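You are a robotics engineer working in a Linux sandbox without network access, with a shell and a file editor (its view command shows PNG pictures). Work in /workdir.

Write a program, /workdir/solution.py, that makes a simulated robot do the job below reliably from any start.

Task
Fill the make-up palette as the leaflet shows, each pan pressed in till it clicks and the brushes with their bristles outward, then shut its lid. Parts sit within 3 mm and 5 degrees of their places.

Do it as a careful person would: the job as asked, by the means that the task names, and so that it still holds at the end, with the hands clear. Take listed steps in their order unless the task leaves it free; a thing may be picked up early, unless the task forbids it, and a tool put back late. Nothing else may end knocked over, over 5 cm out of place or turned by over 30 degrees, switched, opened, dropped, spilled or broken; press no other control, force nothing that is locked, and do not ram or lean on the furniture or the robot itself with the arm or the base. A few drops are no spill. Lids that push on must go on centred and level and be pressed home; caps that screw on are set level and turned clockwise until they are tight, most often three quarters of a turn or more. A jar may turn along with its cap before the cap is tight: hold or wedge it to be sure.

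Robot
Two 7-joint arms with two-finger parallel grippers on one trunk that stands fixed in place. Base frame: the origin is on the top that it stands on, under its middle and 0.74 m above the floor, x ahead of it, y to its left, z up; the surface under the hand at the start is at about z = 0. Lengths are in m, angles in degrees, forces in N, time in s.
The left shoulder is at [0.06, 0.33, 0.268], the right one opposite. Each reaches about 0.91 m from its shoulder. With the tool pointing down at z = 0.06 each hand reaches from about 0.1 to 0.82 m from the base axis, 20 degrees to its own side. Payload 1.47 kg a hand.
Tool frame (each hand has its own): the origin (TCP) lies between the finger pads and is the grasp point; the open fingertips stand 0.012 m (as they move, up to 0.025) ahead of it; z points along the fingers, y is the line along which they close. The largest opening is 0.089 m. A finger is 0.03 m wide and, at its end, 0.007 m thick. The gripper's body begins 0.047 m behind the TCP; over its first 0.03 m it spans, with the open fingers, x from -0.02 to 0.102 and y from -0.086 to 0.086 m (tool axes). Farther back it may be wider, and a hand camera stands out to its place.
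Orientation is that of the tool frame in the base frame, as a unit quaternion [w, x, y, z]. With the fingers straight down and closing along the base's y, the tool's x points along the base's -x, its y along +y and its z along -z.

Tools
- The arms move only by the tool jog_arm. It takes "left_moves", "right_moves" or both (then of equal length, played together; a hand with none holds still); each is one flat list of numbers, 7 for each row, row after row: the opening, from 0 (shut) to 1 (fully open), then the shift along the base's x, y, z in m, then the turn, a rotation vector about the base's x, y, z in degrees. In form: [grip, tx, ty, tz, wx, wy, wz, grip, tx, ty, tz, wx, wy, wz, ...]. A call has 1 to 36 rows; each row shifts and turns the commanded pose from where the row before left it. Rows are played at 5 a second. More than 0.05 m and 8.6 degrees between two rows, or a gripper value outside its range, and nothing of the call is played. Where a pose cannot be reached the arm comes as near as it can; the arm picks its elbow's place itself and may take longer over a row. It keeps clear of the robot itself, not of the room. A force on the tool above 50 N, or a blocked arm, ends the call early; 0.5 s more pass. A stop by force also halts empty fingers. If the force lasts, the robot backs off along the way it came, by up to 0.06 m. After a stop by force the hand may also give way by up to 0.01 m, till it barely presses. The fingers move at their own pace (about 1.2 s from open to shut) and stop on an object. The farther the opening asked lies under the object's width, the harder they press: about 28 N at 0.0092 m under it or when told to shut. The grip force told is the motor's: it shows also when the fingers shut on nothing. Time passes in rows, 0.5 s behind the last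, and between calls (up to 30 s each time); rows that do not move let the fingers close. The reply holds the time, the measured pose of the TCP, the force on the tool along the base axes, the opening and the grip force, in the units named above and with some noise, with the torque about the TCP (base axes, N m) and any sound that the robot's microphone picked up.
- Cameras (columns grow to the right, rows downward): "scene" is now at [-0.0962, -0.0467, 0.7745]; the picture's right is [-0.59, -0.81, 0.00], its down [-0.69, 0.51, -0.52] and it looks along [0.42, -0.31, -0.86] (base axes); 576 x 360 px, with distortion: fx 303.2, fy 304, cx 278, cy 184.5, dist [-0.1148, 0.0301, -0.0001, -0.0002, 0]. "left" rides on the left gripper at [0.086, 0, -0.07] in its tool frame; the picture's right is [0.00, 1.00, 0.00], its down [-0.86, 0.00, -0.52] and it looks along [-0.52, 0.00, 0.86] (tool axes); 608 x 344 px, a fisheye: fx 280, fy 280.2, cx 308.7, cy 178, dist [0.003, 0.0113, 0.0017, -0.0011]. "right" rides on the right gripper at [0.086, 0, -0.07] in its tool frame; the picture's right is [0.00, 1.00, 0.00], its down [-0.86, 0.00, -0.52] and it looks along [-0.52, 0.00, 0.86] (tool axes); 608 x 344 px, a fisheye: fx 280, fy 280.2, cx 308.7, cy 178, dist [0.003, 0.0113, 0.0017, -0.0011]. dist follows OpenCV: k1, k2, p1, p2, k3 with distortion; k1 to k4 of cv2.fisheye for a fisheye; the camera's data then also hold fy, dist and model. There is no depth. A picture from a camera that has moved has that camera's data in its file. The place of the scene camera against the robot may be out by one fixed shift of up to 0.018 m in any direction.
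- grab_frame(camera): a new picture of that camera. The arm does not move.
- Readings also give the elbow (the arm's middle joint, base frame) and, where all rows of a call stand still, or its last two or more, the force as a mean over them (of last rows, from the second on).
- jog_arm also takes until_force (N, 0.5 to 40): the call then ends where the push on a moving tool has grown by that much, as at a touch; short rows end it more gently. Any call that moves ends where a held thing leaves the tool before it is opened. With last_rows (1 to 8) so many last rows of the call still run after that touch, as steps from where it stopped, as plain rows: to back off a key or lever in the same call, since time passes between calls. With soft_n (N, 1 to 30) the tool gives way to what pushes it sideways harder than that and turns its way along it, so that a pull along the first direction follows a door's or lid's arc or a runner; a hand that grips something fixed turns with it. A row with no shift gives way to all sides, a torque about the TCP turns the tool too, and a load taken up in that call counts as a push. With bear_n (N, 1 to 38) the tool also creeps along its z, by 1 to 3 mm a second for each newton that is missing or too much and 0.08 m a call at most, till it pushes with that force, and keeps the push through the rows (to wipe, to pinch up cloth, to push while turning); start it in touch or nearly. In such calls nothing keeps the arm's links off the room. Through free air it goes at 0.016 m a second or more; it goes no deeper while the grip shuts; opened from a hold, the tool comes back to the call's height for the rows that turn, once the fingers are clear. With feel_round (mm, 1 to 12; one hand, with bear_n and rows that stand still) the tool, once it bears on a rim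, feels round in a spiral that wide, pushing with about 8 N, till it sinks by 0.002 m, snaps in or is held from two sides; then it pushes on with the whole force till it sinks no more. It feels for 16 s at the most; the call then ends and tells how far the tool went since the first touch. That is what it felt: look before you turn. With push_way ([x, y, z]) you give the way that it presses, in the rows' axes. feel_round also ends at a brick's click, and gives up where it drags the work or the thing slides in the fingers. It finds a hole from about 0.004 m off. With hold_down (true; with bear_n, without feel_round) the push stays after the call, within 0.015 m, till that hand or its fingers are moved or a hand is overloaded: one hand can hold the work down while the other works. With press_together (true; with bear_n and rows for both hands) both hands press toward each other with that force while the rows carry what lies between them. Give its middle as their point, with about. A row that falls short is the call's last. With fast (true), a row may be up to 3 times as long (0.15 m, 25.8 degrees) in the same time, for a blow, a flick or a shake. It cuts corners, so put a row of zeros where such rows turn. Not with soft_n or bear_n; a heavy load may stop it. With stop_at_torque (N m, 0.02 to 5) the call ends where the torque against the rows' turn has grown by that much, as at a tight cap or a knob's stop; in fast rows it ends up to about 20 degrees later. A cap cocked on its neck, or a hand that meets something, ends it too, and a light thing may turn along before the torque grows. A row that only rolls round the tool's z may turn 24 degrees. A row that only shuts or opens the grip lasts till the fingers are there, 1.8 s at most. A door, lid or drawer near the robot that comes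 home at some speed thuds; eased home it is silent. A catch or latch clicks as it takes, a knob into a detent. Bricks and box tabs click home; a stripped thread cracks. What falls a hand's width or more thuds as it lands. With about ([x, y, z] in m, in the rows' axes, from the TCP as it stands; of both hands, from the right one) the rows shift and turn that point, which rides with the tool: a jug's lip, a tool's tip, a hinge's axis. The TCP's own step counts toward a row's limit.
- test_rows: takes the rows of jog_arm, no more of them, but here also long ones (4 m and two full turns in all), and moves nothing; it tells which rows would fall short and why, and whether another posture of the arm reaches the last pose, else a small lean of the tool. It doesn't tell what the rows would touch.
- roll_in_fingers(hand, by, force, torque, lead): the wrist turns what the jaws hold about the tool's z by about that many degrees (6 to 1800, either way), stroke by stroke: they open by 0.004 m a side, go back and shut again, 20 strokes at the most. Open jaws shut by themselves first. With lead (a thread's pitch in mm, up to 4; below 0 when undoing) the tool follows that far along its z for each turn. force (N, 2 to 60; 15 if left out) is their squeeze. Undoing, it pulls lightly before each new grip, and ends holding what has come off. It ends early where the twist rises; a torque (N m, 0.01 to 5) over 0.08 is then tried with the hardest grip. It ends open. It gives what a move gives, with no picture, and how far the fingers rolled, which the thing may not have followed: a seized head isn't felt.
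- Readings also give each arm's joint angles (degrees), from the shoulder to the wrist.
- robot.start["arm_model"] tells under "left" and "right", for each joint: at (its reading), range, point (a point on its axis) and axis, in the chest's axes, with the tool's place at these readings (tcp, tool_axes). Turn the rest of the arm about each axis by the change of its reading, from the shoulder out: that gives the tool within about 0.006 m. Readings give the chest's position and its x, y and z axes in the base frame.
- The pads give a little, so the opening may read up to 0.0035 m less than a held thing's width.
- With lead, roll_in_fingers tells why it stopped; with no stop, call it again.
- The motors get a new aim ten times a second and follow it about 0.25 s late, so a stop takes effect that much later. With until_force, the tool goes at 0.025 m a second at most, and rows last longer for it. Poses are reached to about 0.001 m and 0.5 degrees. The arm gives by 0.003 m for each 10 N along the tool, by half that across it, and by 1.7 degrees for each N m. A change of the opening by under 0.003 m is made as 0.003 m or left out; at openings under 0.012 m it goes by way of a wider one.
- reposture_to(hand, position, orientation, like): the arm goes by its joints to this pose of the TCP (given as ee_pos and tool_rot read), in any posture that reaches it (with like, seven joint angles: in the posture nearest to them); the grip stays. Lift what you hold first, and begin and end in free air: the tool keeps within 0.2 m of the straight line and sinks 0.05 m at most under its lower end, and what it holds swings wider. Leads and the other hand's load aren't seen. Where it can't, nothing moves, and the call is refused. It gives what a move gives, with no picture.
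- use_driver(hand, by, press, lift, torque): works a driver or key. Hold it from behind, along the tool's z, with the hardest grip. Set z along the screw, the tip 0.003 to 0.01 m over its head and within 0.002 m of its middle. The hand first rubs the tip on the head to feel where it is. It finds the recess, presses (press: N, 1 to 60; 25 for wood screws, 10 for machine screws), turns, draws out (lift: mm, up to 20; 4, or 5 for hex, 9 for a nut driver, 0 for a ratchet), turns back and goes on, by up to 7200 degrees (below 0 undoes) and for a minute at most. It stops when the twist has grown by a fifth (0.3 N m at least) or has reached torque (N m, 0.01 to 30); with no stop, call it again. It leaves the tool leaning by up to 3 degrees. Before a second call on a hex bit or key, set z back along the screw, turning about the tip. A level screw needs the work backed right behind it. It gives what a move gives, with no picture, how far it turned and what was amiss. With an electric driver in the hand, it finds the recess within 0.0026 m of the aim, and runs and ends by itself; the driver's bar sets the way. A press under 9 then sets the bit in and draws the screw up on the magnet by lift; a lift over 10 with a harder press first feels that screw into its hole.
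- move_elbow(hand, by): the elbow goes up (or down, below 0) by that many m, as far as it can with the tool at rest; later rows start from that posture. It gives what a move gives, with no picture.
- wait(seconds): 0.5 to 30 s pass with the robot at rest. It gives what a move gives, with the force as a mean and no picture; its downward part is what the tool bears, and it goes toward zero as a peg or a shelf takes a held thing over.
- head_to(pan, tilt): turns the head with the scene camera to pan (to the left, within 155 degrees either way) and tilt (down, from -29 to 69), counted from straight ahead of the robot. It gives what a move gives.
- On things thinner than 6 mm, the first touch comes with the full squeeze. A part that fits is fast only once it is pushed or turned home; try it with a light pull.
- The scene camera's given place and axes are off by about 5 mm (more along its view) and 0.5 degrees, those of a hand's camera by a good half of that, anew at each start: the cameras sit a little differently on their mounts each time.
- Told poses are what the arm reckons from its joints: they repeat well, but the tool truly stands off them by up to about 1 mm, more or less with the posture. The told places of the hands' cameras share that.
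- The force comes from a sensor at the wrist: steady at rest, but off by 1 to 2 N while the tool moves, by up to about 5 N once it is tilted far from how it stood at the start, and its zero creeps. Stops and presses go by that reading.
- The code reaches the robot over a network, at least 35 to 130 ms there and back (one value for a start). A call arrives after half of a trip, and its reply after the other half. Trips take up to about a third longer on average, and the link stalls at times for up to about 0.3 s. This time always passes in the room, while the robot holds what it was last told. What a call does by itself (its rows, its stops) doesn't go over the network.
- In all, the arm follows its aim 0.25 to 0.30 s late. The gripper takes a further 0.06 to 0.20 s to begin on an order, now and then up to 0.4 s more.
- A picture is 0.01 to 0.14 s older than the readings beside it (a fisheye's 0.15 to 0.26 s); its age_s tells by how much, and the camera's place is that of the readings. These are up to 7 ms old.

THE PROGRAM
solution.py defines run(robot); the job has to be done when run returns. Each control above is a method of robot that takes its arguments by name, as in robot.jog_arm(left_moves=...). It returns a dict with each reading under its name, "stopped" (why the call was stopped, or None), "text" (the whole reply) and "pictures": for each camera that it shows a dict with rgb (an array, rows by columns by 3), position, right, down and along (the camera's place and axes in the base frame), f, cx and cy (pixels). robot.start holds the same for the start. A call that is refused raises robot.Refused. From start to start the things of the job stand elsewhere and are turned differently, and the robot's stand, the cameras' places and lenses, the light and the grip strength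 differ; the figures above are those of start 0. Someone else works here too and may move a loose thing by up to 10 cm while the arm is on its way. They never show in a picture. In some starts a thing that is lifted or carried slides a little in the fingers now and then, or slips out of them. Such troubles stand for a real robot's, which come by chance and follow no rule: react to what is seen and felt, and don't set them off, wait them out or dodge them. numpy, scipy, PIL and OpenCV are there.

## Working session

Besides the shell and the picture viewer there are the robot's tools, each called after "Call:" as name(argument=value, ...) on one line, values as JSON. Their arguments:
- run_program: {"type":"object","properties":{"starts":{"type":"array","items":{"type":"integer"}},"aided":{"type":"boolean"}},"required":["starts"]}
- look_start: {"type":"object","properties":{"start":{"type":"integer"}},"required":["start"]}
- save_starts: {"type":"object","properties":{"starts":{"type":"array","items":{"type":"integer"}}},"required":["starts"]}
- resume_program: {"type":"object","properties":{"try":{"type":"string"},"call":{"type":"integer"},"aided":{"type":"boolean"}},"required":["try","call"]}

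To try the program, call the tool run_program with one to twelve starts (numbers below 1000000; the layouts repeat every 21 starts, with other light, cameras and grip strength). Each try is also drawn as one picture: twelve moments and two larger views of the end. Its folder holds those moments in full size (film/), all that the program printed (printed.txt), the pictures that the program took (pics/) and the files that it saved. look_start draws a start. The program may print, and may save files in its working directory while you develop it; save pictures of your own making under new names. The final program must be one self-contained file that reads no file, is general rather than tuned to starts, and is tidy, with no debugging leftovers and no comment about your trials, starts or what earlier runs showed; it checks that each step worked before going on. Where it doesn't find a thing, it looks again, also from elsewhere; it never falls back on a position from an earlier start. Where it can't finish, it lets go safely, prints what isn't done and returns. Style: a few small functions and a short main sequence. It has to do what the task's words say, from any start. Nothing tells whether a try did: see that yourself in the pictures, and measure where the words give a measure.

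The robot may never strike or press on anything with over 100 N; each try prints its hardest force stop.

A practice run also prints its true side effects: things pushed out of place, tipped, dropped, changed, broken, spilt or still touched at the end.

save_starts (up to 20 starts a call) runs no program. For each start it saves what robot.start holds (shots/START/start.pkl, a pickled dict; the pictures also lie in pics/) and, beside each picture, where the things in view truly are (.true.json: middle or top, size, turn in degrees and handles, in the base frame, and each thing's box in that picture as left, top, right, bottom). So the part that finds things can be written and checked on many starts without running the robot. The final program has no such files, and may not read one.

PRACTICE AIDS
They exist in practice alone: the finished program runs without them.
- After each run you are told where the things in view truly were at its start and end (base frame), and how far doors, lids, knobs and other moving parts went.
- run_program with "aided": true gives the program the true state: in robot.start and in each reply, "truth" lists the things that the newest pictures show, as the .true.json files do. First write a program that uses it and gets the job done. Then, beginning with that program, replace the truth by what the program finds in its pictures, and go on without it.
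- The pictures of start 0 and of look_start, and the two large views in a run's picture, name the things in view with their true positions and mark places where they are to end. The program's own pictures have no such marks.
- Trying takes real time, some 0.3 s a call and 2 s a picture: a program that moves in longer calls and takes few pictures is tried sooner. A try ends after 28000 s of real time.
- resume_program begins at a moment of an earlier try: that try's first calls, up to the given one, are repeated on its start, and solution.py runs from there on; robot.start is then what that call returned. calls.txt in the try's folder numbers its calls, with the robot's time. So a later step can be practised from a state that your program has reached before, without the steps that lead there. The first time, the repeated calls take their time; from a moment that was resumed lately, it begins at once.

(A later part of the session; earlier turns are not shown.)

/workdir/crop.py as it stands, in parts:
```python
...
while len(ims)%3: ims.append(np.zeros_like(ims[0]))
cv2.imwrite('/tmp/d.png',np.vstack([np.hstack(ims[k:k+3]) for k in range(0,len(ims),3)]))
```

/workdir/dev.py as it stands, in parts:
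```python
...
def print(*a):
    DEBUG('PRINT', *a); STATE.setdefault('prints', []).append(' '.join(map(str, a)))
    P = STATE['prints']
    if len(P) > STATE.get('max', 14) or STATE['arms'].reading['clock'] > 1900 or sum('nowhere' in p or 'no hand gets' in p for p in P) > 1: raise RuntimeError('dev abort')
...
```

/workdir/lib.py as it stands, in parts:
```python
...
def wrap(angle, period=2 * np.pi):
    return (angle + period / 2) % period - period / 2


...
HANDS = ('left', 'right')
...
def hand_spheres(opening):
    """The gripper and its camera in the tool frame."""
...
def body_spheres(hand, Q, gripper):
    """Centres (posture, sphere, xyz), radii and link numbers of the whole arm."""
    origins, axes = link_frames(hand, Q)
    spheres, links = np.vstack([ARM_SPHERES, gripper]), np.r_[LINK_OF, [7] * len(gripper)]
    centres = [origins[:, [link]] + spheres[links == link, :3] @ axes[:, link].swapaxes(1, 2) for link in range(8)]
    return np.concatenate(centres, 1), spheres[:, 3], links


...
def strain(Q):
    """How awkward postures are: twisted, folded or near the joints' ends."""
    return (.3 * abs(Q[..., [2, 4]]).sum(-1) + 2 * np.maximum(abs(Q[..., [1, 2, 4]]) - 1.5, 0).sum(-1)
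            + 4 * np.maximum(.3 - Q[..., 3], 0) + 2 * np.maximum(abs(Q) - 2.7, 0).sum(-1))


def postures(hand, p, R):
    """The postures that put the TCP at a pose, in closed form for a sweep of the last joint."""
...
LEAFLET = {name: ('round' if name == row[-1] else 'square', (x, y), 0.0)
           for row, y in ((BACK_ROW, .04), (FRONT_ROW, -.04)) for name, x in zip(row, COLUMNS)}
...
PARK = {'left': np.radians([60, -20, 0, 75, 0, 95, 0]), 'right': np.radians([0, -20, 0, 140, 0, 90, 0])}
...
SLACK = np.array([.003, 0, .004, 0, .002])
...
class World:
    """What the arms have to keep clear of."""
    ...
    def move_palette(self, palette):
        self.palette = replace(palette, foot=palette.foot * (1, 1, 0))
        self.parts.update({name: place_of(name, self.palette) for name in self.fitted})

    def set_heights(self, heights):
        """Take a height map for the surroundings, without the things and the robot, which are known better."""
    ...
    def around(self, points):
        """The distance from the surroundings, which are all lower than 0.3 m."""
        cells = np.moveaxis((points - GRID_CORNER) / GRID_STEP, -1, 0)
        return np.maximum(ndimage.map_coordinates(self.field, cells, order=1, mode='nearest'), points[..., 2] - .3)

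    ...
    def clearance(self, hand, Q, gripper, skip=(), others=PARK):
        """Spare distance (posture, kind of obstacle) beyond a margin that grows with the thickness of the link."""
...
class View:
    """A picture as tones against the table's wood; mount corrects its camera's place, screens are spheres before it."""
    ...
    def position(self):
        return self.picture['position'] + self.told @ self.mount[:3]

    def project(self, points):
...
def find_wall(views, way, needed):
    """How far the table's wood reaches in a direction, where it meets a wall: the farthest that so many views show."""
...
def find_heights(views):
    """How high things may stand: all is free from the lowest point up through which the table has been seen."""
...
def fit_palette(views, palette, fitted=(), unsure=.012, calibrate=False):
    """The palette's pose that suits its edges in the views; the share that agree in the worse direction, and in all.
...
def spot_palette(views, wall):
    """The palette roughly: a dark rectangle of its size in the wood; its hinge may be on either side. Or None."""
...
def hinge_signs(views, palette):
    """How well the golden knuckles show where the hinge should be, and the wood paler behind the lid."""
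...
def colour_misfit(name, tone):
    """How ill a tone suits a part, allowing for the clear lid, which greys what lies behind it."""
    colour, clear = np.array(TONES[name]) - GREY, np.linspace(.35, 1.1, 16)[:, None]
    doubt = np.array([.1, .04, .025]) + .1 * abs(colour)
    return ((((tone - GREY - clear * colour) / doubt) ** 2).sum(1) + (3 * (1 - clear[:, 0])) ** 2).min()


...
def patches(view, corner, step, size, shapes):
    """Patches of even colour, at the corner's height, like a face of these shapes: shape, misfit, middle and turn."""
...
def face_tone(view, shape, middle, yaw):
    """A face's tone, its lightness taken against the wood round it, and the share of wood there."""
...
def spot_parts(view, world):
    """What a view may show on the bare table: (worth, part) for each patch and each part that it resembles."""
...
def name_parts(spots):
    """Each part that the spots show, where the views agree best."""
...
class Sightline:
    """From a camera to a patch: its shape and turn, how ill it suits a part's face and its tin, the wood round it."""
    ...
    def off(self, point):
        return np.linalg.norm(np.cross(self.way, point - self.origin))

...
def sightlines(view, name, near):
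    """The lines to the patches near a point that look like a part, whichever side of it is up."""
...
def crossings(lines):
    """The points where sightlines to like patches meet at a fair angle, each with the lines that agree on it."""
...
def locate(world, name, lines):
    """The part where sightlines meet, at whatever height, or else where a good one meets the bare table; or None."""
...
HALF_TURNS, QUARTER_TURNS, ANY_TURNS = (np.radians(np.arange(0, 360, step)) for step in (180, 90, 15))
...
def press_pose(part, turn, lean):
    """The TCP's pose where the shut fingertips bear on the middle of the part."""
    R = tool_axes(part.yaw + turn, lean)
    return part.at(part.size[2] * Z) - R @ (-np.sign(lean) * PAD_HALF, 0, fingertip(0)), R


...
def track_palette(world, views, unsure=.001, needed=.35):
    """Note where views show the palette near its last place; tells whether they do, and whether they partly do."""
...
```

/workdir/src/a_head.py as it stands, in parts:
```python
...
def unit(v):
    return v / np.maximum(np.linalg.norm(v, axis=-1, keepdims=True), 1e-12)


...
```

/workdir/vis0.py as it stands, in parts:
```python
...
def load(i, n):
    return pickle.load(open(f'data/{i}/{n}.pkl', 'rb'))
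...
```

Call:
run_program(starts=[20,22,25,27,29,30])

```text
start 20: the program ran to its end; ended at 839 s after 441 calls; force stops 0; side effects: none; picture: runs/037_start20/film.png
truly, at the start (base frame, m): make-up palette middle [0.277, -0.132, 0.007], turned -81.0 degrees; pink eye brush middle [0.404, 0.106, 0.005], turned 143.0 degrees; white eye brush middle [0.204, -0.289, 0.005], turned 174.0 degrees; champagne eye shadow pan middle [0.11, -0.158, 0.006], turned 105.0 degrees; gilt eye shadow pan middle [0.02, 0.123, 0.006], turned 81.0 degrees; copper eye shadow pan middle [0.364, -0.453, 0.006], turned 8.0 degrees; cocoa eye shadow pan middle [0.196, 0.238, 0.006], turned -45.0 degrees; plum eye shadow pan middle [0.123, -0.045, 0.006], turned 116.0 degrees; frost eye shadow pan middle [0.171, -0.393, 0.006], turned -50.0 degrees; slate eye shadow pan middle [0.12, 0.175, 0.006], turned -176.0 degrees; moss eye shadow pan middle [0.103, -0.407, 0.006], turned -34.0 degrees; lagoon eye shadow pan middle [0.093, -0.235, 0.006], turned 123.0 degrees; navy eye shadow pan middle [0.084, 0.044, 0.006], turned 115.0 degrees; petal blush pan middle [0.304, -0.374, 0.006], turned -83.0 degrees; poppy blush pan middle [0.214, 0.103, 0.006], turned -89.0 degrees; header card middle [0.401, 0.375, 0.104], turned -90.0 degrees
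truly, at the end (base frame, m): make-up palette middle [0.278, -0.132, 0.007], turned -82.0 degrees; pink eye brush middle [0.27, -0.075, 0.013], turned 98.0 degrees; white eye brush middle [0.286, -0.189, 0.013], turned -82.0 degrees; champagne eye shadow pan middle [0.304, -0.029, 0.014], turned 98.0 degrees; gilt eye shadow pan middle [0.309, -0.064, 0.014], turned 8.0 degrees; copper eye shadow pan middle [0.314, -0.099, 0.014], turned 98.0 degrees; cocoa eye shadow pan middle [0.319, -0.135, 0.014], turned 98.0 degrees; plum eye shadow pan middle [0.324, -0.17, 0.014], turned -172.0 degrees; frost eye shadow pan middle [0.225, -0.04, 0.014], turned 8.0 degrees; slate eye shadow pan middle [0.23, -0.075, 0.014], turned -82.0 degrees; moss eye shadow pan middle [0.103, -0.407, 0.006], turned -34.0 degrees; lagoon eye shadow pan middle [0.24, -0.146, 0.014], turned -172.0 degrees; navy eye shadow pan middle [0.244, -0.181, 0.014], turned -172.0 degrees; petal blush pan middle [0.33, -0.216, 0.014], turned -61.0 degrees; poppy blush pan middle [0.251, -0.227, 0.014], turned -111.0 degrees; lipstick stand plinth middle [0.381, 0.647, 0.01], turned -90.0 degrees
truly, parts that move: make-up palette lid turns from 0 (shut) to 140 (open) degrees: 140 at the start, 140 to 140 on the way, 140 at the end
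the fingers did not get hold of plum
no hand gets at moss
no hand gets at moss
no hand gets at moss
no hand gets at moss
no hand gets at moss
no hand gets at moss
no hand gets at moss
no hand gets at moss
no hand gets at moss
no hand gets at moss
no hand gets at moss
no hand gets at moss
no hand gets at moss
no hand gets at moss
no hand gets at moss
no hand gets at moss
no hand gets at moss
no hand gets at moss
no hand gets at moss
no hand gets at moss
no hand gets at moss
no hand gets at moss
no hand gets at moss
no hand gets at moss
no hand gets at moss
no hand gets at moss
no hand gets at moss
no hand gets at moss
no hand gets at moss
no hand gets at moss
no hand gets at moss
no hand gets at moss
Not done: moss, shutting the lid.

start 22: the program ran to its end; ended at 6764 s after 4036 calls; force stops 0; side effects: none; picture: runs/037_start22/film.png
truly, at the start (base frame, m): make-up palette middle [0.278, -0.069, 0.007], turned -108.0 degrees; pink eye brush middle [0.233, 0.13, 0.005], turned 169.0 degrees; white eye brush middle [0.273, -0.375, 0.005], turned 6.0 degrees; champagne eye shadow pan middle [0.173, -0.247, 0.006], turned -168.0 degrees; gilt eye shadow pan middle [0.221, 0.218, 0.006], turned -13.0 degrees; copper eye shadow pan middle [0.442, -0.268, 0.006], turned -40.0 degrees; cocoa eye shadow pan middle [0.049, 0.195, 0.006], turned -109.0 degrees; plum eye shadow pan middle [0.3, 0.231, 0.006], turned -43.0 degrees; frost eye shadow pan middle [0.042, -0.244, 0.006], turned 26.0 degrees; slate eye shadow pan middle [0.402, 0.131, 0.006], turned 61.0 degrees; moss eye shadow pan middle [0.389, -0.241, 0.006], turned -4.0 degrees; lagoon eye shadow pan middle [0.319, -0.449, 0.006], turned 176.0 degrees; navy eye shadow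 pan middle [0.114, 0.171, 0.006], turned 15.0 degrees; petal blush pan middle [0.278, -0.258, 0.006], turned 158.0 degrees; poppy blush pan middle [0.089, -0.035, 0.006], turned -8.0 degrees; header card middle [0.401, 0.375, 0.104], turned -90.0 degrees
truly, at the end (base frame, m): make-up palette middle [0.28, -0.077, 0.007], turned -107.0 degrees; pink eye brush middle [0.296, -0.022, 0.013], turned 74.0 degrees; white eye brush middle [0.263, -0.135, 0.015], turned -106.0 degrees; champagne eye shadow pan middle [0.346, 0.005, 0.014], turned 74.0 degrees; gilt eye shadow pan middle [0.336, -0.029, 0.014], turned 73.0 degrees; copper eye shadow pan middle [0.326, -0.063, 0.014], turned -107.0 degrees; cocoa eye shadow pan middle [0.316, -0.097, 0.014], turned -16.0 degrees; plum eye shadow pan middle [0.305, -0.131, 0.014], turned 163.0 degrees; frost eye shadow pan middle [0.269, 0.028, 0.014], turned -16.0 degrees; slate eye shadow pan middle [0.237, 0.001, 0.019], turned -24.0 degrees; moss eye shadow pan middle [0.249, -0.04, 0.014], turned 74.0 degrees; lagoon eye shadow pan middle [0.239, -0.074, 0.014], turned -17.0 degrees; navy eye shadow pan middle [0.229, -0.108, 0.014], turned -107.0 degrees; petal blush pan middle [0.292, -0.176, 0.014], turned -173.0 degrees; poppy blush pan middle [0.215, -0.153, 0.014], turned -88.0 degrees; grey tier bar middle [0.255, 0.65, 0.009], turned -90.0 degrees
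truly, parts that move: make-up palette lid turns from 0 (shut) to 140 (open) degrees: 140 at the start, 140 to 140 on the way, 140 at the end
the right arm found no way
the right arm found no way
the right arm found no way
the right arm found no way
the right arm found no way
slate slipped out
slate is nowhere to be seen
slate is nowhere to be seen
slate is nowhere to be seen
slate is nowhere to be seen
slate is nowhere to be seen
slate is nowhere to be seen
slate is nowhere to be seen
slate is nowhere to be seen
slate is nowhere to be seen
slate is nowhere to be seen
slate is nowhere to be seen
the left arm found no way
slate is nowhere to be seen
slate is nowhere to be seen
slate is nowhere to be seen
slate is nowhere to be seen
slate is nowhere to be seen
slate is nowhere to be seen
slate is nowhere to be seen
slate is nowhere to be seen
slate is nowhere to be seen
slate is nowhere to be seen
slate is nowhere to be seen
slate is nowhere to be seen
slate is nowhere to be seen
slate is nowhere to be seen
slate is nowhere to be seen
slate is nowhere to be seen
slate is nowhere to be seen
slate is nowhere to be seen
slate is nowhere to be seen
slate is nowhere to be seen
Not done: slate, shutting the lid.

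start 25: the program ran to its end; ended at 1164 s after 636 calls; force stops 0; side effects: none; picture: runs/037_start25/film.png
truly, at the start (base frame, m): make-up palette middle [0.26, -0.377, 0.007], turned -85.0 degrees; pink eye brush middle [0.424, -0.273, 0.005], turned -109.0 degrees; white eye brush middle [0.437, -0.588, 0.005], turned 53.0 degrees; champagne eye shadow pan middle [0.129, -0.604, 0.006], turned 16.0 degrees; gilt eye shadow pan middle [0.218, -0.067, 0.006], turned 85.0 degrees; copper eye shadow pan middle [0.27, -0.571, 0.006], turned 175.0 degrees; cocoa eye shadow pan middle [0.155, -0.078, 0.006], turned -91.0 degrees; plum eye shadow pan middle [-0.011, -0.228, 0.006], turned 47.0 degrees; frost eye shadow pan middle [0.238, -0.64, 0.006], turned 121.0 degrees; slate eye shadow pan middle [0.314, -0.122, 0.006], turned -59.0 degrees; moss eye shadow pan middle [0.142, -0.455, 0.006], turned -179.0 degrees; lagoon eye shadow pan middle [0.498, -0.668, 0.006], turned -148.0 degrees; navy eye shadow pan middle [0.201, -0.135, 0.006], turned 30.0 degrees; petal blush pan middle [0.425, -0.432, 0.006], turned 112.0 degrees; poppy blush pan middle [0.053, -0.088, 0.006], turned -79.0 degrees; header card middle [0.401, 0.075, 0.104], turned -90.0 degrees
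truly, at the end (base frame, m): make-up palette middle [0.254, -0.359, 0.007], turned -88.0 degrees; pink eye brush middle [0.253, -0.301, 0.013], turned 92.0 degrees; white eye brush middle [0.255, -0.414, 0.013], turned -88.0 degrees; champagne eye shadow pan middle [0.291, -0.26, 0.014], turned 92.0 degrees; gilt eye shadow pan middle [0.292, -0.295, 0.014], turned 92.0 degrees; copper eye shadow pan middle [0.293, -0.331, 0.014], turned -89.0 degrees; cocoa eye shadow pan middle [0.294, -0.366, 0.014], turned -178.0 degrees; plum eye shadow pan middle [0.295, -0.401, 0.014], turned -89.0 degrees; frost eye shadow pan middle [0.211, -0.262, 0.014], turned -178.0 degrees; slate eye shadow pan middle [0.212, -0.297, 0.014], turned -88.0 degrees; moss eye shadow pan middle [0.213, -0.333, 0.014], turned -88.0 degrees; lagoon eye shadow pan middle [0.214, -0.368, 0.014], turned -88.0 degrees; navy eye shadow pan middle [0.215, -0.404, 0.014], turned -178.0 degrees; petal blush pan middle [0.297, -0.448, 0.014], turned 106.0 degrees; poppy blush pan middle [0.217, -0.451, 0.014], turned -168.0 degrees; lipstick rack middle [0.299, 0.608, 0.008], turned -90.0 degrees
truly, parts that move: make-up palette lid turns from 0 (shut) to 140 (open) degrees: 140 at the start, 0 to 140 on the way, -0 at the end
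lagoon slipped out
lagoon slipped out
the right arm found no way
The palette is filled and shut.

start 27: the program ran to its end; ended at 1099 s after 629 calls; force stops 0; side effects: none; picture: runs/037_start27/film.png
truly, at the start (base frame, m): make-up palette middle [0.282, -0.298, 0.007], turned -92.0 degrees; pink eye brush middle [0.173, -0.018, 0.005], turned 162.0 degrees; white eye brush middle [0.398, -0.385, 0.005], turned -114.0 degrees; champagne eye shadow pan middle [0.418, -0.57, 0.006], turned 25.0 degrees; gilt eye shadow pan middle [0.358, -0.134, 0.006], turned -135.0 degrees; copper eye shadow pan middle [0.405, -0.48, 0.006], turned 50.0 degrees; cocoa eye shadow pan middle [0.16, -0.123, 0.006], turned -126.0 degrees; plum eye shadow pan middle [0.117, -0.191, 0.006], turned -47.0 degrees; frost eye shadow pan middle [0.21, -0.524, 0.006], turned 70.0 degrees; slate eye shadow pan middle [0.312, 0.003, 0.006], turned 12.0 degrees; moss eye shadow pan middle [0.123, -0.46, 0.006], turned -22.0 degrees; lagoon eye shadow pan middle [0.215, -0.606, 0.006], turned -126.0 degrees; navy eye shadow pan middle [0.411, -0.004, 0.006], turned 128.0 degrees; petal blush pan middle [0.048, -0.484, 0.006], turned -132.0 degrees; poppy blush pan middle [0.329, -0.058, 0.006], turned 109.0 degrees; header card middle [0.401, 0.175, 0.104], turned -90.0 degrees
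truly, at the end (base frame, m): make-up palette middle [0.279, -0.278, 0.007], turned -93.0 degrees; pink eye brush middle [0.281, -0.221, 0.013], turned 87.0 degrees; white eye brush middle [0.276, -0.334, 0.013], turned -93.0 degrees; champagne eye shadow pan middle [0.324, -0.182, 0.014], turned -93.0 degrees; gilt eye shadow pan middle [0.322, -0.218, 0.014], turned 177.0 degrees; copper eye shadow pan middle [0.321, -0.253, 0.014], turned 87.0 degrees; cocoa eye shadow pan middle [0.319, -0.289, 0.014], turned -93.0 degrees; plum eye shadow pan middle [0.317, -0.324, 0.014], turned -3.0 degrees; frost eye shadow pan middle [0.244, -0.178, 0.014], turned 177.0 degrees; slate eye shadow pan middle [0.242, -0.214, 0.014], turned -3.0 degrees; moss eye shadow pan middle [0.241, -0.249, 0.014], turned 87.0 degrees; lagoon eye shadow pan middle [0.239, -0.285, 0.014], turned -93.0 degrees; navy eye shadow pan middle [0.237, -0.32, 0.014], turned -3.0 degrees; petal blush pan middle [0.315, -0.371, 0.014], turned -15.0 degrees; poppy blush pan middle [0.235, -0.367, 0.014], turned -75.0 degrees; violet tester lipstick middle [0.221, 0.656, 0.043], turned -90.0 degrees
truly, parts that move: make-up palette lid turns from 0 (shut) to 140 (open) degrees: 140 at the start, -0 to 140 on the way, -0 at the end
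champagne slipped out
champagne slipped out
plum does not go home
plum does not go home
The palette is filled and shut.

start 29: the program ran to its end; ended at 1245 s after 657 calls; force stops 0; side effects: none; picture: runs/037_start29/film.png
truly, at the start (base frame, m): make-up palette middle [0.207, -0.149, 0.007], turned -87.0 degrees; pink eye brush middle [0.323, -0.051, 0.005], turned -87.0 degrees; white eye brush middle [0.312, -0.418, 0.005], turned -116.0 degrees; champagne eye shadow pan middle [0.383, -0.199, 0.006], turned 153.0 degrees; gilt eye shadow pan middle [0.099, 0.017, 0.006], turned 172.0 degrees; copper eye shadow pan middle [0.143, -0.409, 0.006], turned 159.0 degrees; cocoa eye shadow pan middle [0.239, 0.093, 0.006], turned -19.0 degrees; plum eye shadow pan middle [0.069, 0.23, 0.006], turned 147.0 degrees; frost eye shadow pan middle [0.328, -0.281, 0.006], turned 143.0 degrees; slate eye shadow pan middle [0.087, -0.183, 0.006], turned 156.0 degrees; moss eye shadow pan middle [0.133, -0.483, 0.006], turned -8.0 degrees; lagoon eye shadow pan middle [-0.021, -0.189, 0.006], turned 154.0 degrees; navy eye shadow pan middle [0.092, -0.041, 0.006], turned -69.0 degrees; petal blush pan middle [0.462, -0.377, 0.006], turned -54.0 degrees; poppy blush pan middle [0.076, 0.151, 0.006], turned 151.0 degrees; leaflet middle [0.555, -0.054, 0.133], turned -88.0 degrees
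truly, at the end (base frame, m): make-up palette middle [0.219, -0.15, 0.007], turned -82.0 degrees; pink eye brush middle [0.211, -0.092, 0.013], turned 98.0 degrees; white eye brush middle [0.226, -0.205, 0.013], turned -82.0 degrees; champagne eye shadow pan middle [0.245, -0.047, 0.014], turned -172.0 degrees; gilt eye shadow pan middle [0.25, -0.082, 0.014], turned -81.0 degrees; copper eye shadow pan middle [0.255, -0.117, 0.014], turned -82.0 degrees; cocoa eye shadow pan middle [0.26, -0.152, 0.014], turned -82.0 degrees; plum eye shadow pan middle [0.265, -0.187, 0.014], turned 98.0 degrees; frost eye shadow pan middle [0.166, -0.058, 0.014], turned -172.0 degrees; slate eye shadow pan middle [0.171, -0.093, 0.014], turned 8.0 degrees; moss eye shadow pan middle [0.176, -0.128, 0.014], turned 98.0 degrees; lagoon eye shadow pan middle [0.181, -0.164, 0.014], turned 8.0 degrees; navy eye shadow pan middle [0.186, -0.199, 0.014], turned 8.0 degrees; petal blush pan middle [0.271, -0.234, 0.014], turned -16.0 degrees; poppy blush pan middle [0.192, -0.245, 0.014], turned 128.0 degrees; grey tier bar middle [0.205, 0.6, 0.009], turned -90.0 degrees
truly, parts that move: make-up palette lid turns from 0 (shut) to 140 (open) degrees: 140 at the start, -0 to 140 on the way, -0 at the end
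the fingers did not get hold of copper
the right arm fell short
The palette is filled and shut.

start 30: the program ran to its end; ended at 1313 s after 728 calls; force stops 0; side effects: none; picture: runs/037_start30/film.png
truly, at the start (base frame, m): make-up palette middle [0.325, -0.204, 0.007], turned 175.0 degrees; pink eye brush middle [0.32, 0.014, 0.005], turned -83.0 degrees; white eye brush middle [0.137, -0.4, 0.005], turned 2.0 degrees; champagne eye shadow pan middle [0.258, -0.549, 0.006], turned 59.0 degrees; gilt eye shadow pan middle [0.246, 0.132, 0.006], turned -34.0 degrees; copper eye shadow pan middle [0.148, -0.246, 0.006], turned -134.0 degrees; cocoa eye shadow pan middle [0.493, 0.077, 0.006], turned 68.0 degrees; plum eye shadow pan middle [0.165, 0.002, 0.006], turned -146.0 degrees; frost eye shadow pan middle [0.349, -0.394, 0.006], turned -70.0 degrees; slate eye shadow pan middle [0.265, -0.019, 0.006], turned 123.0 degrees; moss eye shadow pan middle [0.392, -0.449, 0.006], turned -74.0 degrees; lagoon eye shadow pan middle [0.182, -0.318, 0.006], turned 160.0 degrees; navy eye shadow pan middle [0.421, -0.078, 0.006], turned 26.0 degrees; petal blush pan middle [0.427, -0.323, 0.006], turned 175.0 degrees; poppy blush pan middle [0.187, -0.077, 0.006], turned 151.0 degrees; make-up palette lid middle [0.314, -0.334, 0.052], turned to 140.0 degrees (shut 0.0, open 140.0)
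truly, at the end (base frame, m): make-up palette middle [0.324, -0.178, 0.007], turned -180.0 degrees; pink eye brush middle [0.382, -0.177, 0.013], turned 0.0 degrees; white eye brush middle [0.268, -0.178, 0.013], turned -180.0 degrees; champagne eye shadow pan middle [0.422, -0.218, 0.014], turned 90.0 degrees; gilt eye shadow pan middle [0.387, -0.218, 0.014], turned -89.0 degrees; copper eye shadow pan middle [0.351, -0.218, 0.014], turned -90.0 degrees; cocoa eye shadow pan middle [0.316, -0.218, 0.014], turned 90.0 degrees; plum eye shadow pan middle [0.28, -0.219, 0.014], turned 90.0 degrees; frost eye shadow pan middle [0.422, -0.138, 0.014], turned -89.0 degrees; slate eye shadow pan middle [0.386, -0.138, 0.014], turned 90.0 degrees; moss eye shadow pan middle [0.351, -0.138, 0.014], turned 90.0 degrees; lagoon eye shadow pan middle [0.315, -0.138, 0.014], turned 0.0 degrees; navy eye shadow pan middle [0.28, -0.139, 0.014], turned 1.0 degrees; petal blush pan middle [0.233, -0.219, 0.014], turned 84.0 degrees; poppy blush pan middle [0.233, -0.139, 0.014], turned 122.0 degrees; coral tester lipstick middle [0.325, 0.756, 0.043], turned -90.0 degrees
truly, parts that move: make-up palette lid turns from 0 (shut) to 140 (open) degrees: 140 at the start, -0 to 140 on the way, -0 at the end
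stopped (right hand): the arm was blocked (forearm on something outside); the commanded pose is now the measured one
the fingers did not get hold of champagne
moss does not meet its well
The palette is filled and shut.
```

```bash
cd /workdir
cat feas.py | head -40; cat truth.py | head -30; ls data shots | head -50 | tr '\n' ' '
```

```text
from vis0 import *
import sys, time
def world_of(i):
    w = World(); T = truth(i); w.palette = T.pop('palette'); w.parts = T
    f = f'data/{i}/H.pkl'
    if not os.path.exists(f): pickle.dump((find_wall(views(i,'right?')), find_heights(views(i,'scene?','left?','right?','cal*'))), open(f,'wb'))
    w.wall, H = pickle.load(open(f,'rb')); w.set_heights(H); w.posture = dict(PARK)
    return w
if __name__ == '__main__':
  for i in map(int, sys.argv[1:]):
    w = world_of(i); t = time.time(); out = []
    for name in LEAFLET:
        part = w.parts[name]; goal = place_of(name, w.palette); best = None; anyp = anyq = None
        for lean in LEANS:
            for h in HANDS:
                P = grips(w, part, h, lean, TURNS[part.shape]); Q = grips(w, goal, h, lean, (0, np.pi), ['palette'])
                if P and (anyp is None or P[0].cost < anyp.cost): anyp = P[0]
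                if Q and (anyq is None or Q[0].cost < anyq.cost): anyq = Q[0]
                for p in P:
                    for q in Q:
                        if part.shape == 'brush' and p.turn != q.turn: continue
                        if best is None or p.cost + q.cost < best[0]: best = (p.cost + q.cost, h, lean)
            if best and best[0] < 2.5: break
        f = lambda g: '%s%d:%.1f' % (g.hand[0], round(np.degrees(g.lean)), g.cost) if g else 'NONE'
        if not best or best[0] > 4 or best[2]: out.append('%s %s' % (name[:5], '%s%d:%.1f' % (best[1][0], round(np.degrees(best[2])), best[0]) if best else 'relay(%s,%s)' % (f(anyp), f(anyq))))
        w.parts[name] = goal
    print(i, '%.0fs' % (time.time() - t), ' | '.join(out), flush=True)
import json,pickle,numpy as np
def load(i):
    T={}
    for c in ['scene','left','right']:
        for t in json.load(open(f'shots/{i}/pics/000_{c}.true.json'))['things']: T[t['name']]=t
    return T,pickle.load(open(f'shots/{i}/start.pkl','rb'))
data: 0 1 10 11 12 13 14 15 16 17 18 19 2 3 4 5 6 7 8 9  shots: 0 1 10 11 12 13 14 15 16 17 18 19 2 3 4 5 6 7 8 9 
```

View /workdir/runs/037_start20/film.png

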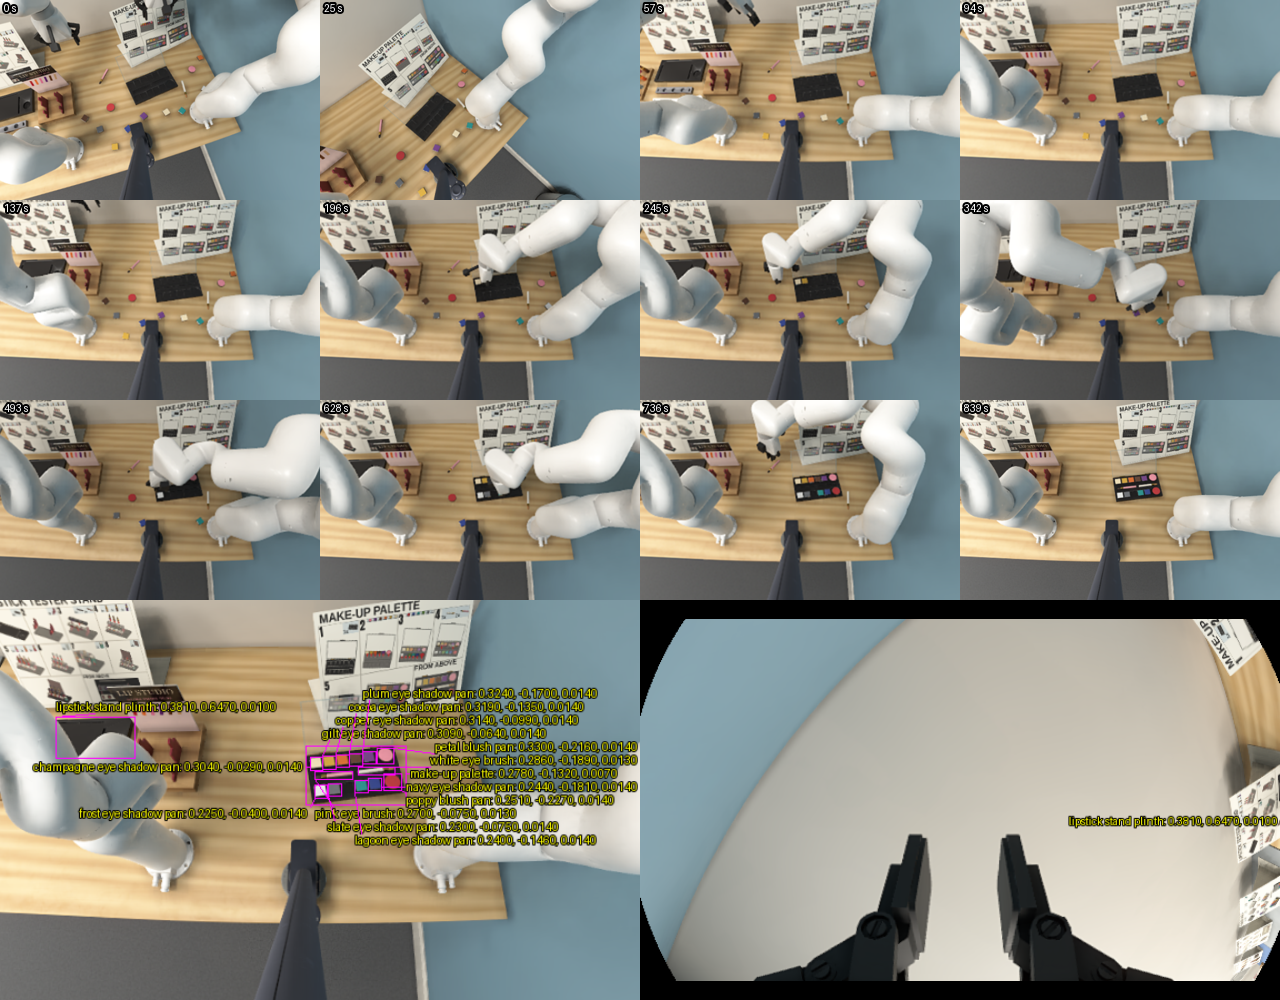

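```bash
cd /workdir && cat vis0.py | head -30; ls runs/037_start20/pics | grep png | head -24 | tr '\n' ' '; cat runs/037_start20/pics/0*_right.json | head -c 900; ls runs/037_start20 data/3
```

```text
from lib import *
import pickle, glob, os
def load(i, n):
    return pickle.load(open(f'data/{i}/{n}.pkl', 'rb'))
def things(T):
    out = {}
    for t in (T.values() if isinstance(T, dict) else T):
        n = t['name']
        if 'size' not in t: continue
        yaw = np.radians(t.get('yaw', 0)); foot = np.array([*t['centre'][:2], t['foot_top_z'][0]]); k = n.split()[0]
        if n == 'make-up palette': out['palette'] = Thing('palette', 'palette', foot, yaw)
        elif n.endswith('eye brush'): out[k + ' brush'] = Thing(k + ' brush', 'brush', foot, yaw)
        elif k in LEAFLET and n.endswith(' pan'): out[k] = Thing(k, LEAFLET[k][0], foot, yaw)
    return out
def raw(i): return pickle.load(open(f'data/{i}/truth.pkl', 'rb'))
def truth(i): return things(raw(i))
def views(i, *pats):
    return [View(pickle.load(open(f, 'rb'))[0]) for p in pats for f in sorted(glob.glob(f'data/{i}/{p}.pkl'))]
def mont(ims, cols, out='pics/m.png'):
    ims = list(ims)
    while len(ims) % cols: ims.append(np.zeros_like(ims[0]))
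    cv2.imwrite(out, np.vstack([np.hstack(ims[k:k + cols]) for k in range(0, len(ims), cols)]))
def calibrated(i):
    """All views of a layout with mounts: name -> (view, truth of that picture)."""
    f = f'data/{i}/mounts.pkl'
    if not os.path.exists(f):
        M = {}
        for h in HANDS:
            V = views(i, f'cal_{h}?', f'{h}?'); fit_palette(V, truth(i)['palette'], (12, 8, 4, 2), True); M[h] = V[0].mount
        pickle.dump(M, open(f, 'wb'))
000_left.png 000_right.png 000_scene.png 003_scene.png 006_scene.png 019_scene.png 022_scene.png 025_scene.png 031_right.png 035_right.png 039_right.png 047_left.png 051_left.png 054_left.png 058_left.png 063_left.png 068_left.png 072_left.png 076_left.png 085_right.png 089_right.png 094_right.png 098_right.png 109_left.png {"position": [0.3309, -0.1996, 0.3885], "right": [-0.0005, 1.0, -0.0008], "down": [0.8565, 0.0008, 0.5162], "along": [0.5162, -0.0004, -0.8565], "f": 280.0, "cx": 308.7, "cy": 178.0, "fy": 280.2, "dist": [0.003, 0.0113, 0.0017, -0.0011], "model": "fisheye", "age_s": 0.2}{"position": [0.2469, -0.2761, 0.3941], "right": [0.0039, -1.0, 0.003], "down": [-0.8544, -0.0017, 0.5197], "along": [-0.5197, -0.0046, -0.8544], "f": 280.0, "cx": 308.7, "cy": 178.0, "fy": 280.2, "dist": [0.003, 0.0113, 0.0017, -0.0011], "model": "fisheye", "age_s": 0.193}{"position": [0.4593, -0.2766, 0.4189], "right": [0.002, -1.0, 0.0023], "down": [-0.9612, -0.0012, 0.2759], "along": [-0.2759, -0.0028, -0.9612], "f": 280.0, "cx": 308.7, "cy": 178.0, "fy": 280.2, "dist": [0.003, 0.0113, 0.0017, -0.0011], "model": "fisheye", "age_s": 0.203}{"position": [0.2693, 0.1206, 0.394], "right": [1.0, 0.0014, 0.0019], "down": [0.data/3:
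H.pkl
cal_left0.pkl
cal_left1.pkl
cal_left2.pkl
cal_left3.pkl
cal_right0.pkl
cal_right1.pkl
cal_right2.pkl
cal_right3.pkl
calls.txt
film
film.png
left0.pkl
left1.pkl
left2.pkl
log.txt
mounts.pkl
part_left_cocoa.pkl
part_left_gilt.pkl
part_left_plum.pkl
part_right_champagne.pkl
pics
pre0.pkl
pre1.pkl
pre2.pkl
printed.txt
right0.pkl
right1.pkl
right2.pkl
scene0.pkl
scene1.pkl
scene2.pkl
solution.py
truth.pkl

runs/037_start20:
calls.txt
film
film.png
pics
printed.txt
solution.py
```

```bash
cd /workdir && cat > rp.py <<'EOF'
from lib import *
import json, glob, os, pickle, time, sys
def pic(run, n):
    f = glob.glob(f'runs/{run}/pics/{n:03d}_*.json')[0]
    d = json.load(open(f)); d = {k: np.array(v) if isinstance(v, list) else v for k, v in d.items()}
    d['rgb'] = cv2.imread(f[:-4] + 'png')[..., ::-1].copy(); d['camera'] = f.split('_')[-1][:-5]; d.setdefault('model', 'pinhole'); return d
def numbers(run): return sorted({int(os.path.basename(f).split('_')[0]) for f in glob.glob(f'runs/{run}/pics/*.json')} - {0})
def survey_world(run, count=20):
    f = f'runs/{run}/world.pkl'
    if os.path.exists(f): return pickle.load(open(f, 'rb'))
    N = numbers(run)[:count]; V = [View(pic(run, n)) for n in N]
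    overall, views = V[2:5], V[5:]; w = World(); w.far_wall = find_wall(overall, X, 2) - .035
    w.wall = -find_wall(views, -Y, 2); w.palette = spot_palette(views, w.wall); fits = []; mount = {}
    for h in HANDS:
        own = [v for v in views if v.picture['camera'] == h]; fits.append(fit_palette(own, w.palette, calibrate=True)); mount[h] = own[0].mount
    p = max(fits, key=lambda fit: fit[1])[0]; w.palette = max(p, replace(p, yaw=p.yaw + np.pi), key=lambda p: hinge_signs(views, p))
    w.wall = -find_wall(views, -Y, 3); w.parts = name_parts([s for v in views for s in spot_parts(v, w)]); w.set_heights(find_heights(overall + views)); w.posture = dict(PARK)
    pickle.dump((w, mount), open(f, 'wb')); return w, mount
EOF
cat > t80.py <<'EOF'
from rp import *
w, m = survey_world('037_start20'); print(w.wall, w.far_wall, w.palette, len(w.parts), w.parts['moss'])
part = w.parts['moss']
for n in LEAFLET:
    if n != 'moss': w.fitted.append(n)
w.move_palette(w.palette)
np.set_printoptions(precision=1, suppress=True, linewidth=150)
# best spare for shut fingertips on the pan, any yaw and lean
res = []
g = hand_spheres(0)
for hand in HANDS:
  for lean in np.radians([-45,-30,-15,0,15,30,45,55,65,75]):
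    for turn in ANY_TURNS:
        p, R = press_pose(part, turn, lean); Q = postures(hand, p, R)
        if not len(Q): continue
        sp = w.clearance(hand, Q, g, ['moss']); sc = (sp + SLACK).min(1); i = sc.argmax()
        res.append((sc[i] * 1e3, hand, round(np.degrees(lean)), round(np.degrees(wrap(turn + part.yaw))), sp[i] * 1e3, np.degrees(Q[i]).round(), strain(Q[i]).round(1)))
for r in sorted(res, key=lambda r: -r[0])[:14]: print('%.1f' % r[0], *r[1:])
EOF
python3 t80.py
```

```text
-0.4840000000000001 0.733 Thing(name='palette', shape='palette', foot=array([ 0.27602393, -0.13217493,  0.        ]), yaw=np.float64(4.865796077883159), stray=False, flipped=False) 14 Thing(name='moss', shape='square', foot=array([ 0.10157101, -0.40753222,  0.        ]), yaw=np.float64(2.4677375984852885), stray=False, flipped=False)
-5.8 right 65 6 [ 17.2  11.1 121.5  50.   -7.8] [ 71.  50. -65.  24.  25.  77. 135.] 0.5
-10.6 right -45 171 [-13.6   3.6 168.1  50.   -8.8] [ 90. 113. -76.  18.  63. 122. -84.] 1.7
-10.6 right 45 -9 [-13.6  12.6 168.1  50.   -9.5] [ 90. 113. -76.  18.  63. 122.  96.] 1.7
-10.9 right 75 6 [ 18.3 -10.9  85.7  50.   -2.8] [-103.  -80.  119.   34.   38.   96.  117.] 2.0
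-10.9 right 55 6 [ 15.8  12.5 156.5  50.  -12.9] [ 82.  40. -78.  16.  23.  69. 138.] 0.6
-15.3 right 75 21 [ 34.4 -14.   53.8  25.4 -17.3] [-109. -108.  116.   44. -134.  -88.  -87.] 4.8
-15.4 right 55 -9 [-18.4  12.5 131.   50.   -5.1] [ 85. 113. -73.  26.  58. 121.  96.] 1.6
-17.1 right -45 -174 [ 14.1   3.6 196.5  50.  -19.1] [ 102.   34. -102.    7.   19.   63.  -39.] 1.9
-17.1 right 45 6 [ 14.1  12.6 196.5  50.  -19.1] [ 102.   34. -102.    7.   19.   63.  141.] 1.9
-17.3 left 75 21 [ 47.4 -10.9  63.5  15.1 -19.3] [-80. 112. 119. 149. 161. 104.  99.] 6.4
-19.3 right 65 -9 [-22.3  11.1  99.4  40.9  -3.3] [ 81. 113. -70.  34.  54. 122.  96.] 1.6
-19.5 right 65 21 [ 28.   11.1  78.1  50.  -21.5] [  74.  109.  -70.   35. -128.  -88.  -96.] 3.3
-21.5 left 65 21 [ 44.3  11.1  63.2  31.2 -23.5] [-87. 112. 119. 136. 169. 108.  96.] 7.0
-22.1 right 75 -9 [-25.1 -10.9  75.3  30.7  -1.6] [ 76. 110. -66.  41.  48. 120.  99.] 1.4
```

```bash
cd /workdir && cat > t81.py <<'EOF'
from rp import *
w, m = survey_world('037_start20'); part = w.parts['moss']
w.fitted += [n for n in LEAFLET if n != 'moss']; w.move_palette(w.palette)
np.set_printoptions(precision=1, suppress=True, linewidth=150)
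res = []; g = hand_spheres(0); hand = 'right'
def worst(q):
    c, r, links = body_spheres(hand, q[None], g); c = c[0]; pad = r + np.minimum(.25 * r, .012); out = []
    for outer, inner in ((links >= 5, links <= 2), (links == 7, (links == 3) | (links == 4))):
        d = cdist(c[outer], c[inner]) - pad[outer, None] - r[inner] - .006; i, j = np.unravel_index(d.argmin(), d.shape)
        out.append((d.min(), int(links[outer][i]), int(links[inner][j]), (c[outer][i]*1e3).round(), (c[inner][j]*1e3).round()))
    return min(out, key=lambda o: o[0])[1:]
for dy in (0, -.006):
  for lean in np.radians([45,55,65,70]):
    for yaw in np.radians(np.arange(-6, 10, 3)):
        spot = replace(part, foot=part.foot + (.0075, dy, 0), yaw=0)
        p, R = press_pose(spot, yaw, lean); Q = postures(hand, p, R)
        if not len(Q): continue
        sp = w.clearance(hand, Q, g, ['moss']); sc = (sp + SLACK).min(1); i = sc.argmax()
        res.append((sc[i] * 1e3, dy, round(np.degrees(lean)), round(np.degrees(yaw)), sp[i] * 1e3, np.degrees(Q[i]).round(), *worst(Q[i])))
for r in sorted(res, key=lambda r: -r[0])[:14]: print('%.1f' % r[0], *r[1:])
EOF
python3 t81.py
```

```text
6.7 -0.006 65 3 [  5.2  11.1 118.1  50.    4.7] [ 64.  47. -64.  26.  22.  76. 138.] 7 0 [ 113. -408.   43.] [  78. -330.   50.]
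4.1 -0.006 65 6 [ 10.5  11.1 116.5  50.    2.1] [ 69.  50. -64.  25.  24.  77. 135.] 7 0 [ 155. -384.   52.] [  78. -330.   50.]
3.0 -0.006 65 0 [-0.  11.1 90.1 45.9  2.8] [ -93. -111.  111.   33.   53.  118.   96.] 7 0 [ 113. -408.   43.] [  78. -330.   50.]
3.0 -0.006 55 0 [ -0.   12.5 128.3  50.    1.7] [ 89. 103. -73.  25.  56. 111.  99.] 7 0 [ 150. -389.   60.] [  78. -330.   50.]
1.6 0 65 0 [  6.   11.1 119.4  50.   -0.4] [ 63.  48. -64.  27.  23.  78. 138.] 7 0 [ 113. -402.   43.] [  78. -330.   50.]
1.4 -0.006 65 9 [ 15.9  11.1 114.6  50.   -0.6] [ 71.  50. -64.  25.  24.  76. 135.] 7 0 [ 153. -381.   52.] [  78. -330.   50.]
1.4 -0.006 55 3 [  4.5  12.5 154.7  50.   -0.6] [ 77.  44. -77.  18.  26.  71. 135.] 7 0 [ 148. -386.   60.] [  78. -330.   50.]
1.3 0 65 3 [ 11.2  11.1 116.9  50.   -0.7] [ 65.  47. -64.  26.  23.  77. 138.] 7 0 [ 113. -402.   43.] [  78. -330.   50.]
1.3 0 65 -3 [  0.8  11.1 123.4  50.   -0.7] [ 58.  45. -63.  27.  21.  77. 141.] 7 0 [ 100. -404.   39.] [  78. -330.   50.]
0.8 0 65 6 [ 16.5  11.1 115.4  50.   -1.2] [ 68.  47. -64.  25.  22.  76. 138.] 7 0 [ 155. -378.   52.] [  78. -330.   50.]
0.2 -0.006 70 9 [16.7  0.2 95.  50.   1.9] [-98. -81. 115.  31.  41.  95. 114.] 7 0 [ 156. -381.   48.] [  78. -330.   50.]
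0.2 -0.006 70 6 [11.   0.2 96.1 50.   4.6] [-103.  -77.  115.   32.   39.   93.  117.] 7 0 [ 158. -383.   48.] [  78. -330.   50.]
0.2 0 70 9 [22.7  0.2 96.1 50.  -1.2] [-99. -77. 116.  31.  39.  93. 117.] 7 0 [ 156. -375.   48.] [  78. -330.   50.]
0.2 -0.006 70 3 [ 5.5  0.2 94.  50.   5.8] [-106.  -78.  115.   33.   39.   94.  117.] 7 0 [ 116. -408.   43.] [  78. -330.   50.]
```

```bash
cd /workdir && cat > t82.py <<'EOF'
from rp import *
run = sys.argv[1]; c = np.array(eval(sys.argv[2])); half = float(sys.argv[3]); ns = eval(sys.argv[4]); ims = []
for n in ns:
    v = View(pic(run, n)); px = v.project(c); r = max(int(np.linalg.norm(v.project(c + half * v.told[:, 0]) - px)), 10)
    im = cv2.getRectSubPix(v.picture['rgb'], (2 * r, 2 * r), tuple(map(float, px))); im = cv2.resize(im, (250, 250), interpolation=cv2.INTER_CUBIC)
    im = np.uint8(255 * (im / 255) ** .7); cv2.putText(im, f'{n} {v.picture["camera"][0]} z{v.position[2]:.2f}', (2, 12), 0, .45, (255, 255, 0)); ims.append(im[..., ::-1])
cols = min(len(ims), 5)
while len(ims) % cols: ims.append(np.zeros_like(ims[0]))
cv2.imwrite('/tmp/d.png', np.vstack([np.hstack(ims[k:k + cols]) for k in range(0, len(ims), cols)]))
EOF
python3 - <<'EOF'
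from rp import *
N=numbers('037_start22'); print(len(N), N[:75])
print([ (n, pic('037_start22',n)['position'].round(2).tolist()) for n in N[38:56]])
EOF
```

```text
795 [3, 6, 18, 21, 24, 30, 33, 37, 45, 51, 55, 58, 63, 68, 72, 76, 86, 91, 96, 100, 111, 118, 129, 140, 147, 157, 164, 170, 179, 216, 223, 233, 241, 248, 257, 266, 273, 281, 303, 312, 318, 327, 331, 341, 346, 351, 356, 363, 368, 373, 378, 385, 392, 398, 406, 414, 421, 428, 435, 442, 447, 453, 459, 465, 471, 477, 482, 487, 490, 493, 496, 499, 504, 507, 516]
[(303, [0.06, -0.15, 0.31]), (312, [0.07, -0.18, 0.2]), (318, [0.26, 0.03, 0.17]), (327, [0.3, 0.02, 0.21]), (331, [0.32, 0.17, 0.17]), (341, [0.19, 0.06, 0.25]), (346, [0.35, -0.03, 0.25]), (351, [0.33, 0.08, 0.29]), (356, [0.27, -0.11, 0.29]), (363, [0.18, -0.04, 0.25]), (368, [0.36, -0.05, 0.25]), (373, [0.34, 0.01, 0.29]), (378, [0.28, -0.17, 0.29]), (385, [0.05, 0.03, 0.27]), (392, [0.05, 0.07, 0.27]), (398, [0.15, 0.12, 0.29]), (406, [0.1, -0.07, 0.29]), (414, [0.37, 0.18, 0.25])]
```

```bash
cd /workdir && python3 t82.py 037_start22 "[.24,-.005,.02]" .05 "[327,341,346,351,356,363,368,373,378,398]"
```

```text
(no output)
```

View /tmp/d.png

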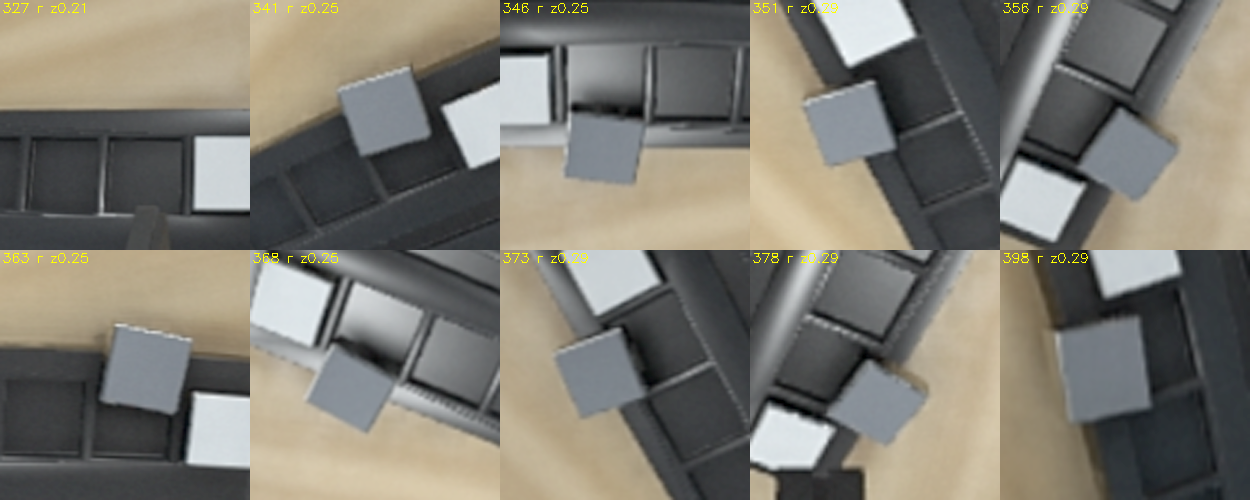

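```bash
cd /workdir && cat > t83.py <<'EOF'
from rp import *
np.set_printoptions(precision=3, suppress=True, linewidth=150)
run='037_start22'; w, m = survey_world(run); print(w.palette, {k:v.round(4) for k,v in m.items()})
w.fitted=list(LEAFLET)[:7]; w.move_palette(w.palette); w.parts.pop('slate')
true=np.array([.237,.001,.025]); lines=[]
for n in (341,346,351,356,363,368,373,378):
    P=pic(run,n); v=View(P,m[P['camera']]); L=sightlines(v,'slate',np.array([.24,0,0])); lines+=L
    print(n,[(l.shape[0],round(l.off(true)*1e3,1),l.misfits.round(1).tolist(),round(l.wood,1)) for l in L if l.off(true)<.01], len(L))
    for s,mis,mid,yaw in patches(v,np.r_[.04,-.2,.02],.001,(400,400),['square']):
        if Sightline(v.position,unit(mid-v.position),s,0,0,0).off(true)<.006: t,wd=face_tone(v,s,mid,yaw); print('    patch',round(mis,1),t,round(colour_misfit('slate',t),1)); break
    if n in (356,378):
        print(track_palette(w,[v]), locate(w,'slate',lines))
for top,ag in crossings(lines):
    if np.linalg.norm(top-true)<.01: print(top,len(ag),w.around(top[None]+.05*Z)); break
EOF
python3 t83.py
```

```text
Thing(name='palette', shape='palette', foot=array([ 0.278, -0.07 ,  0.   ]), yaw=np.float64(4.4050201580984165), stray=False, flipped=False) {'left': array([-0.001, -0.   , -0.004, -0.004, -0.002, -0.009]), 'right': array([-0.001, -0.001, -0.002,  0.002,  0.006, -0.005])}
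341 [] 3
346 [] 5
351 [] 2
356 [] 5
(np.False_, np.False_) None
363 [] 2
368 [] 5
373 [] 2
378 [] 4
(np.False_, np.True_) None
```

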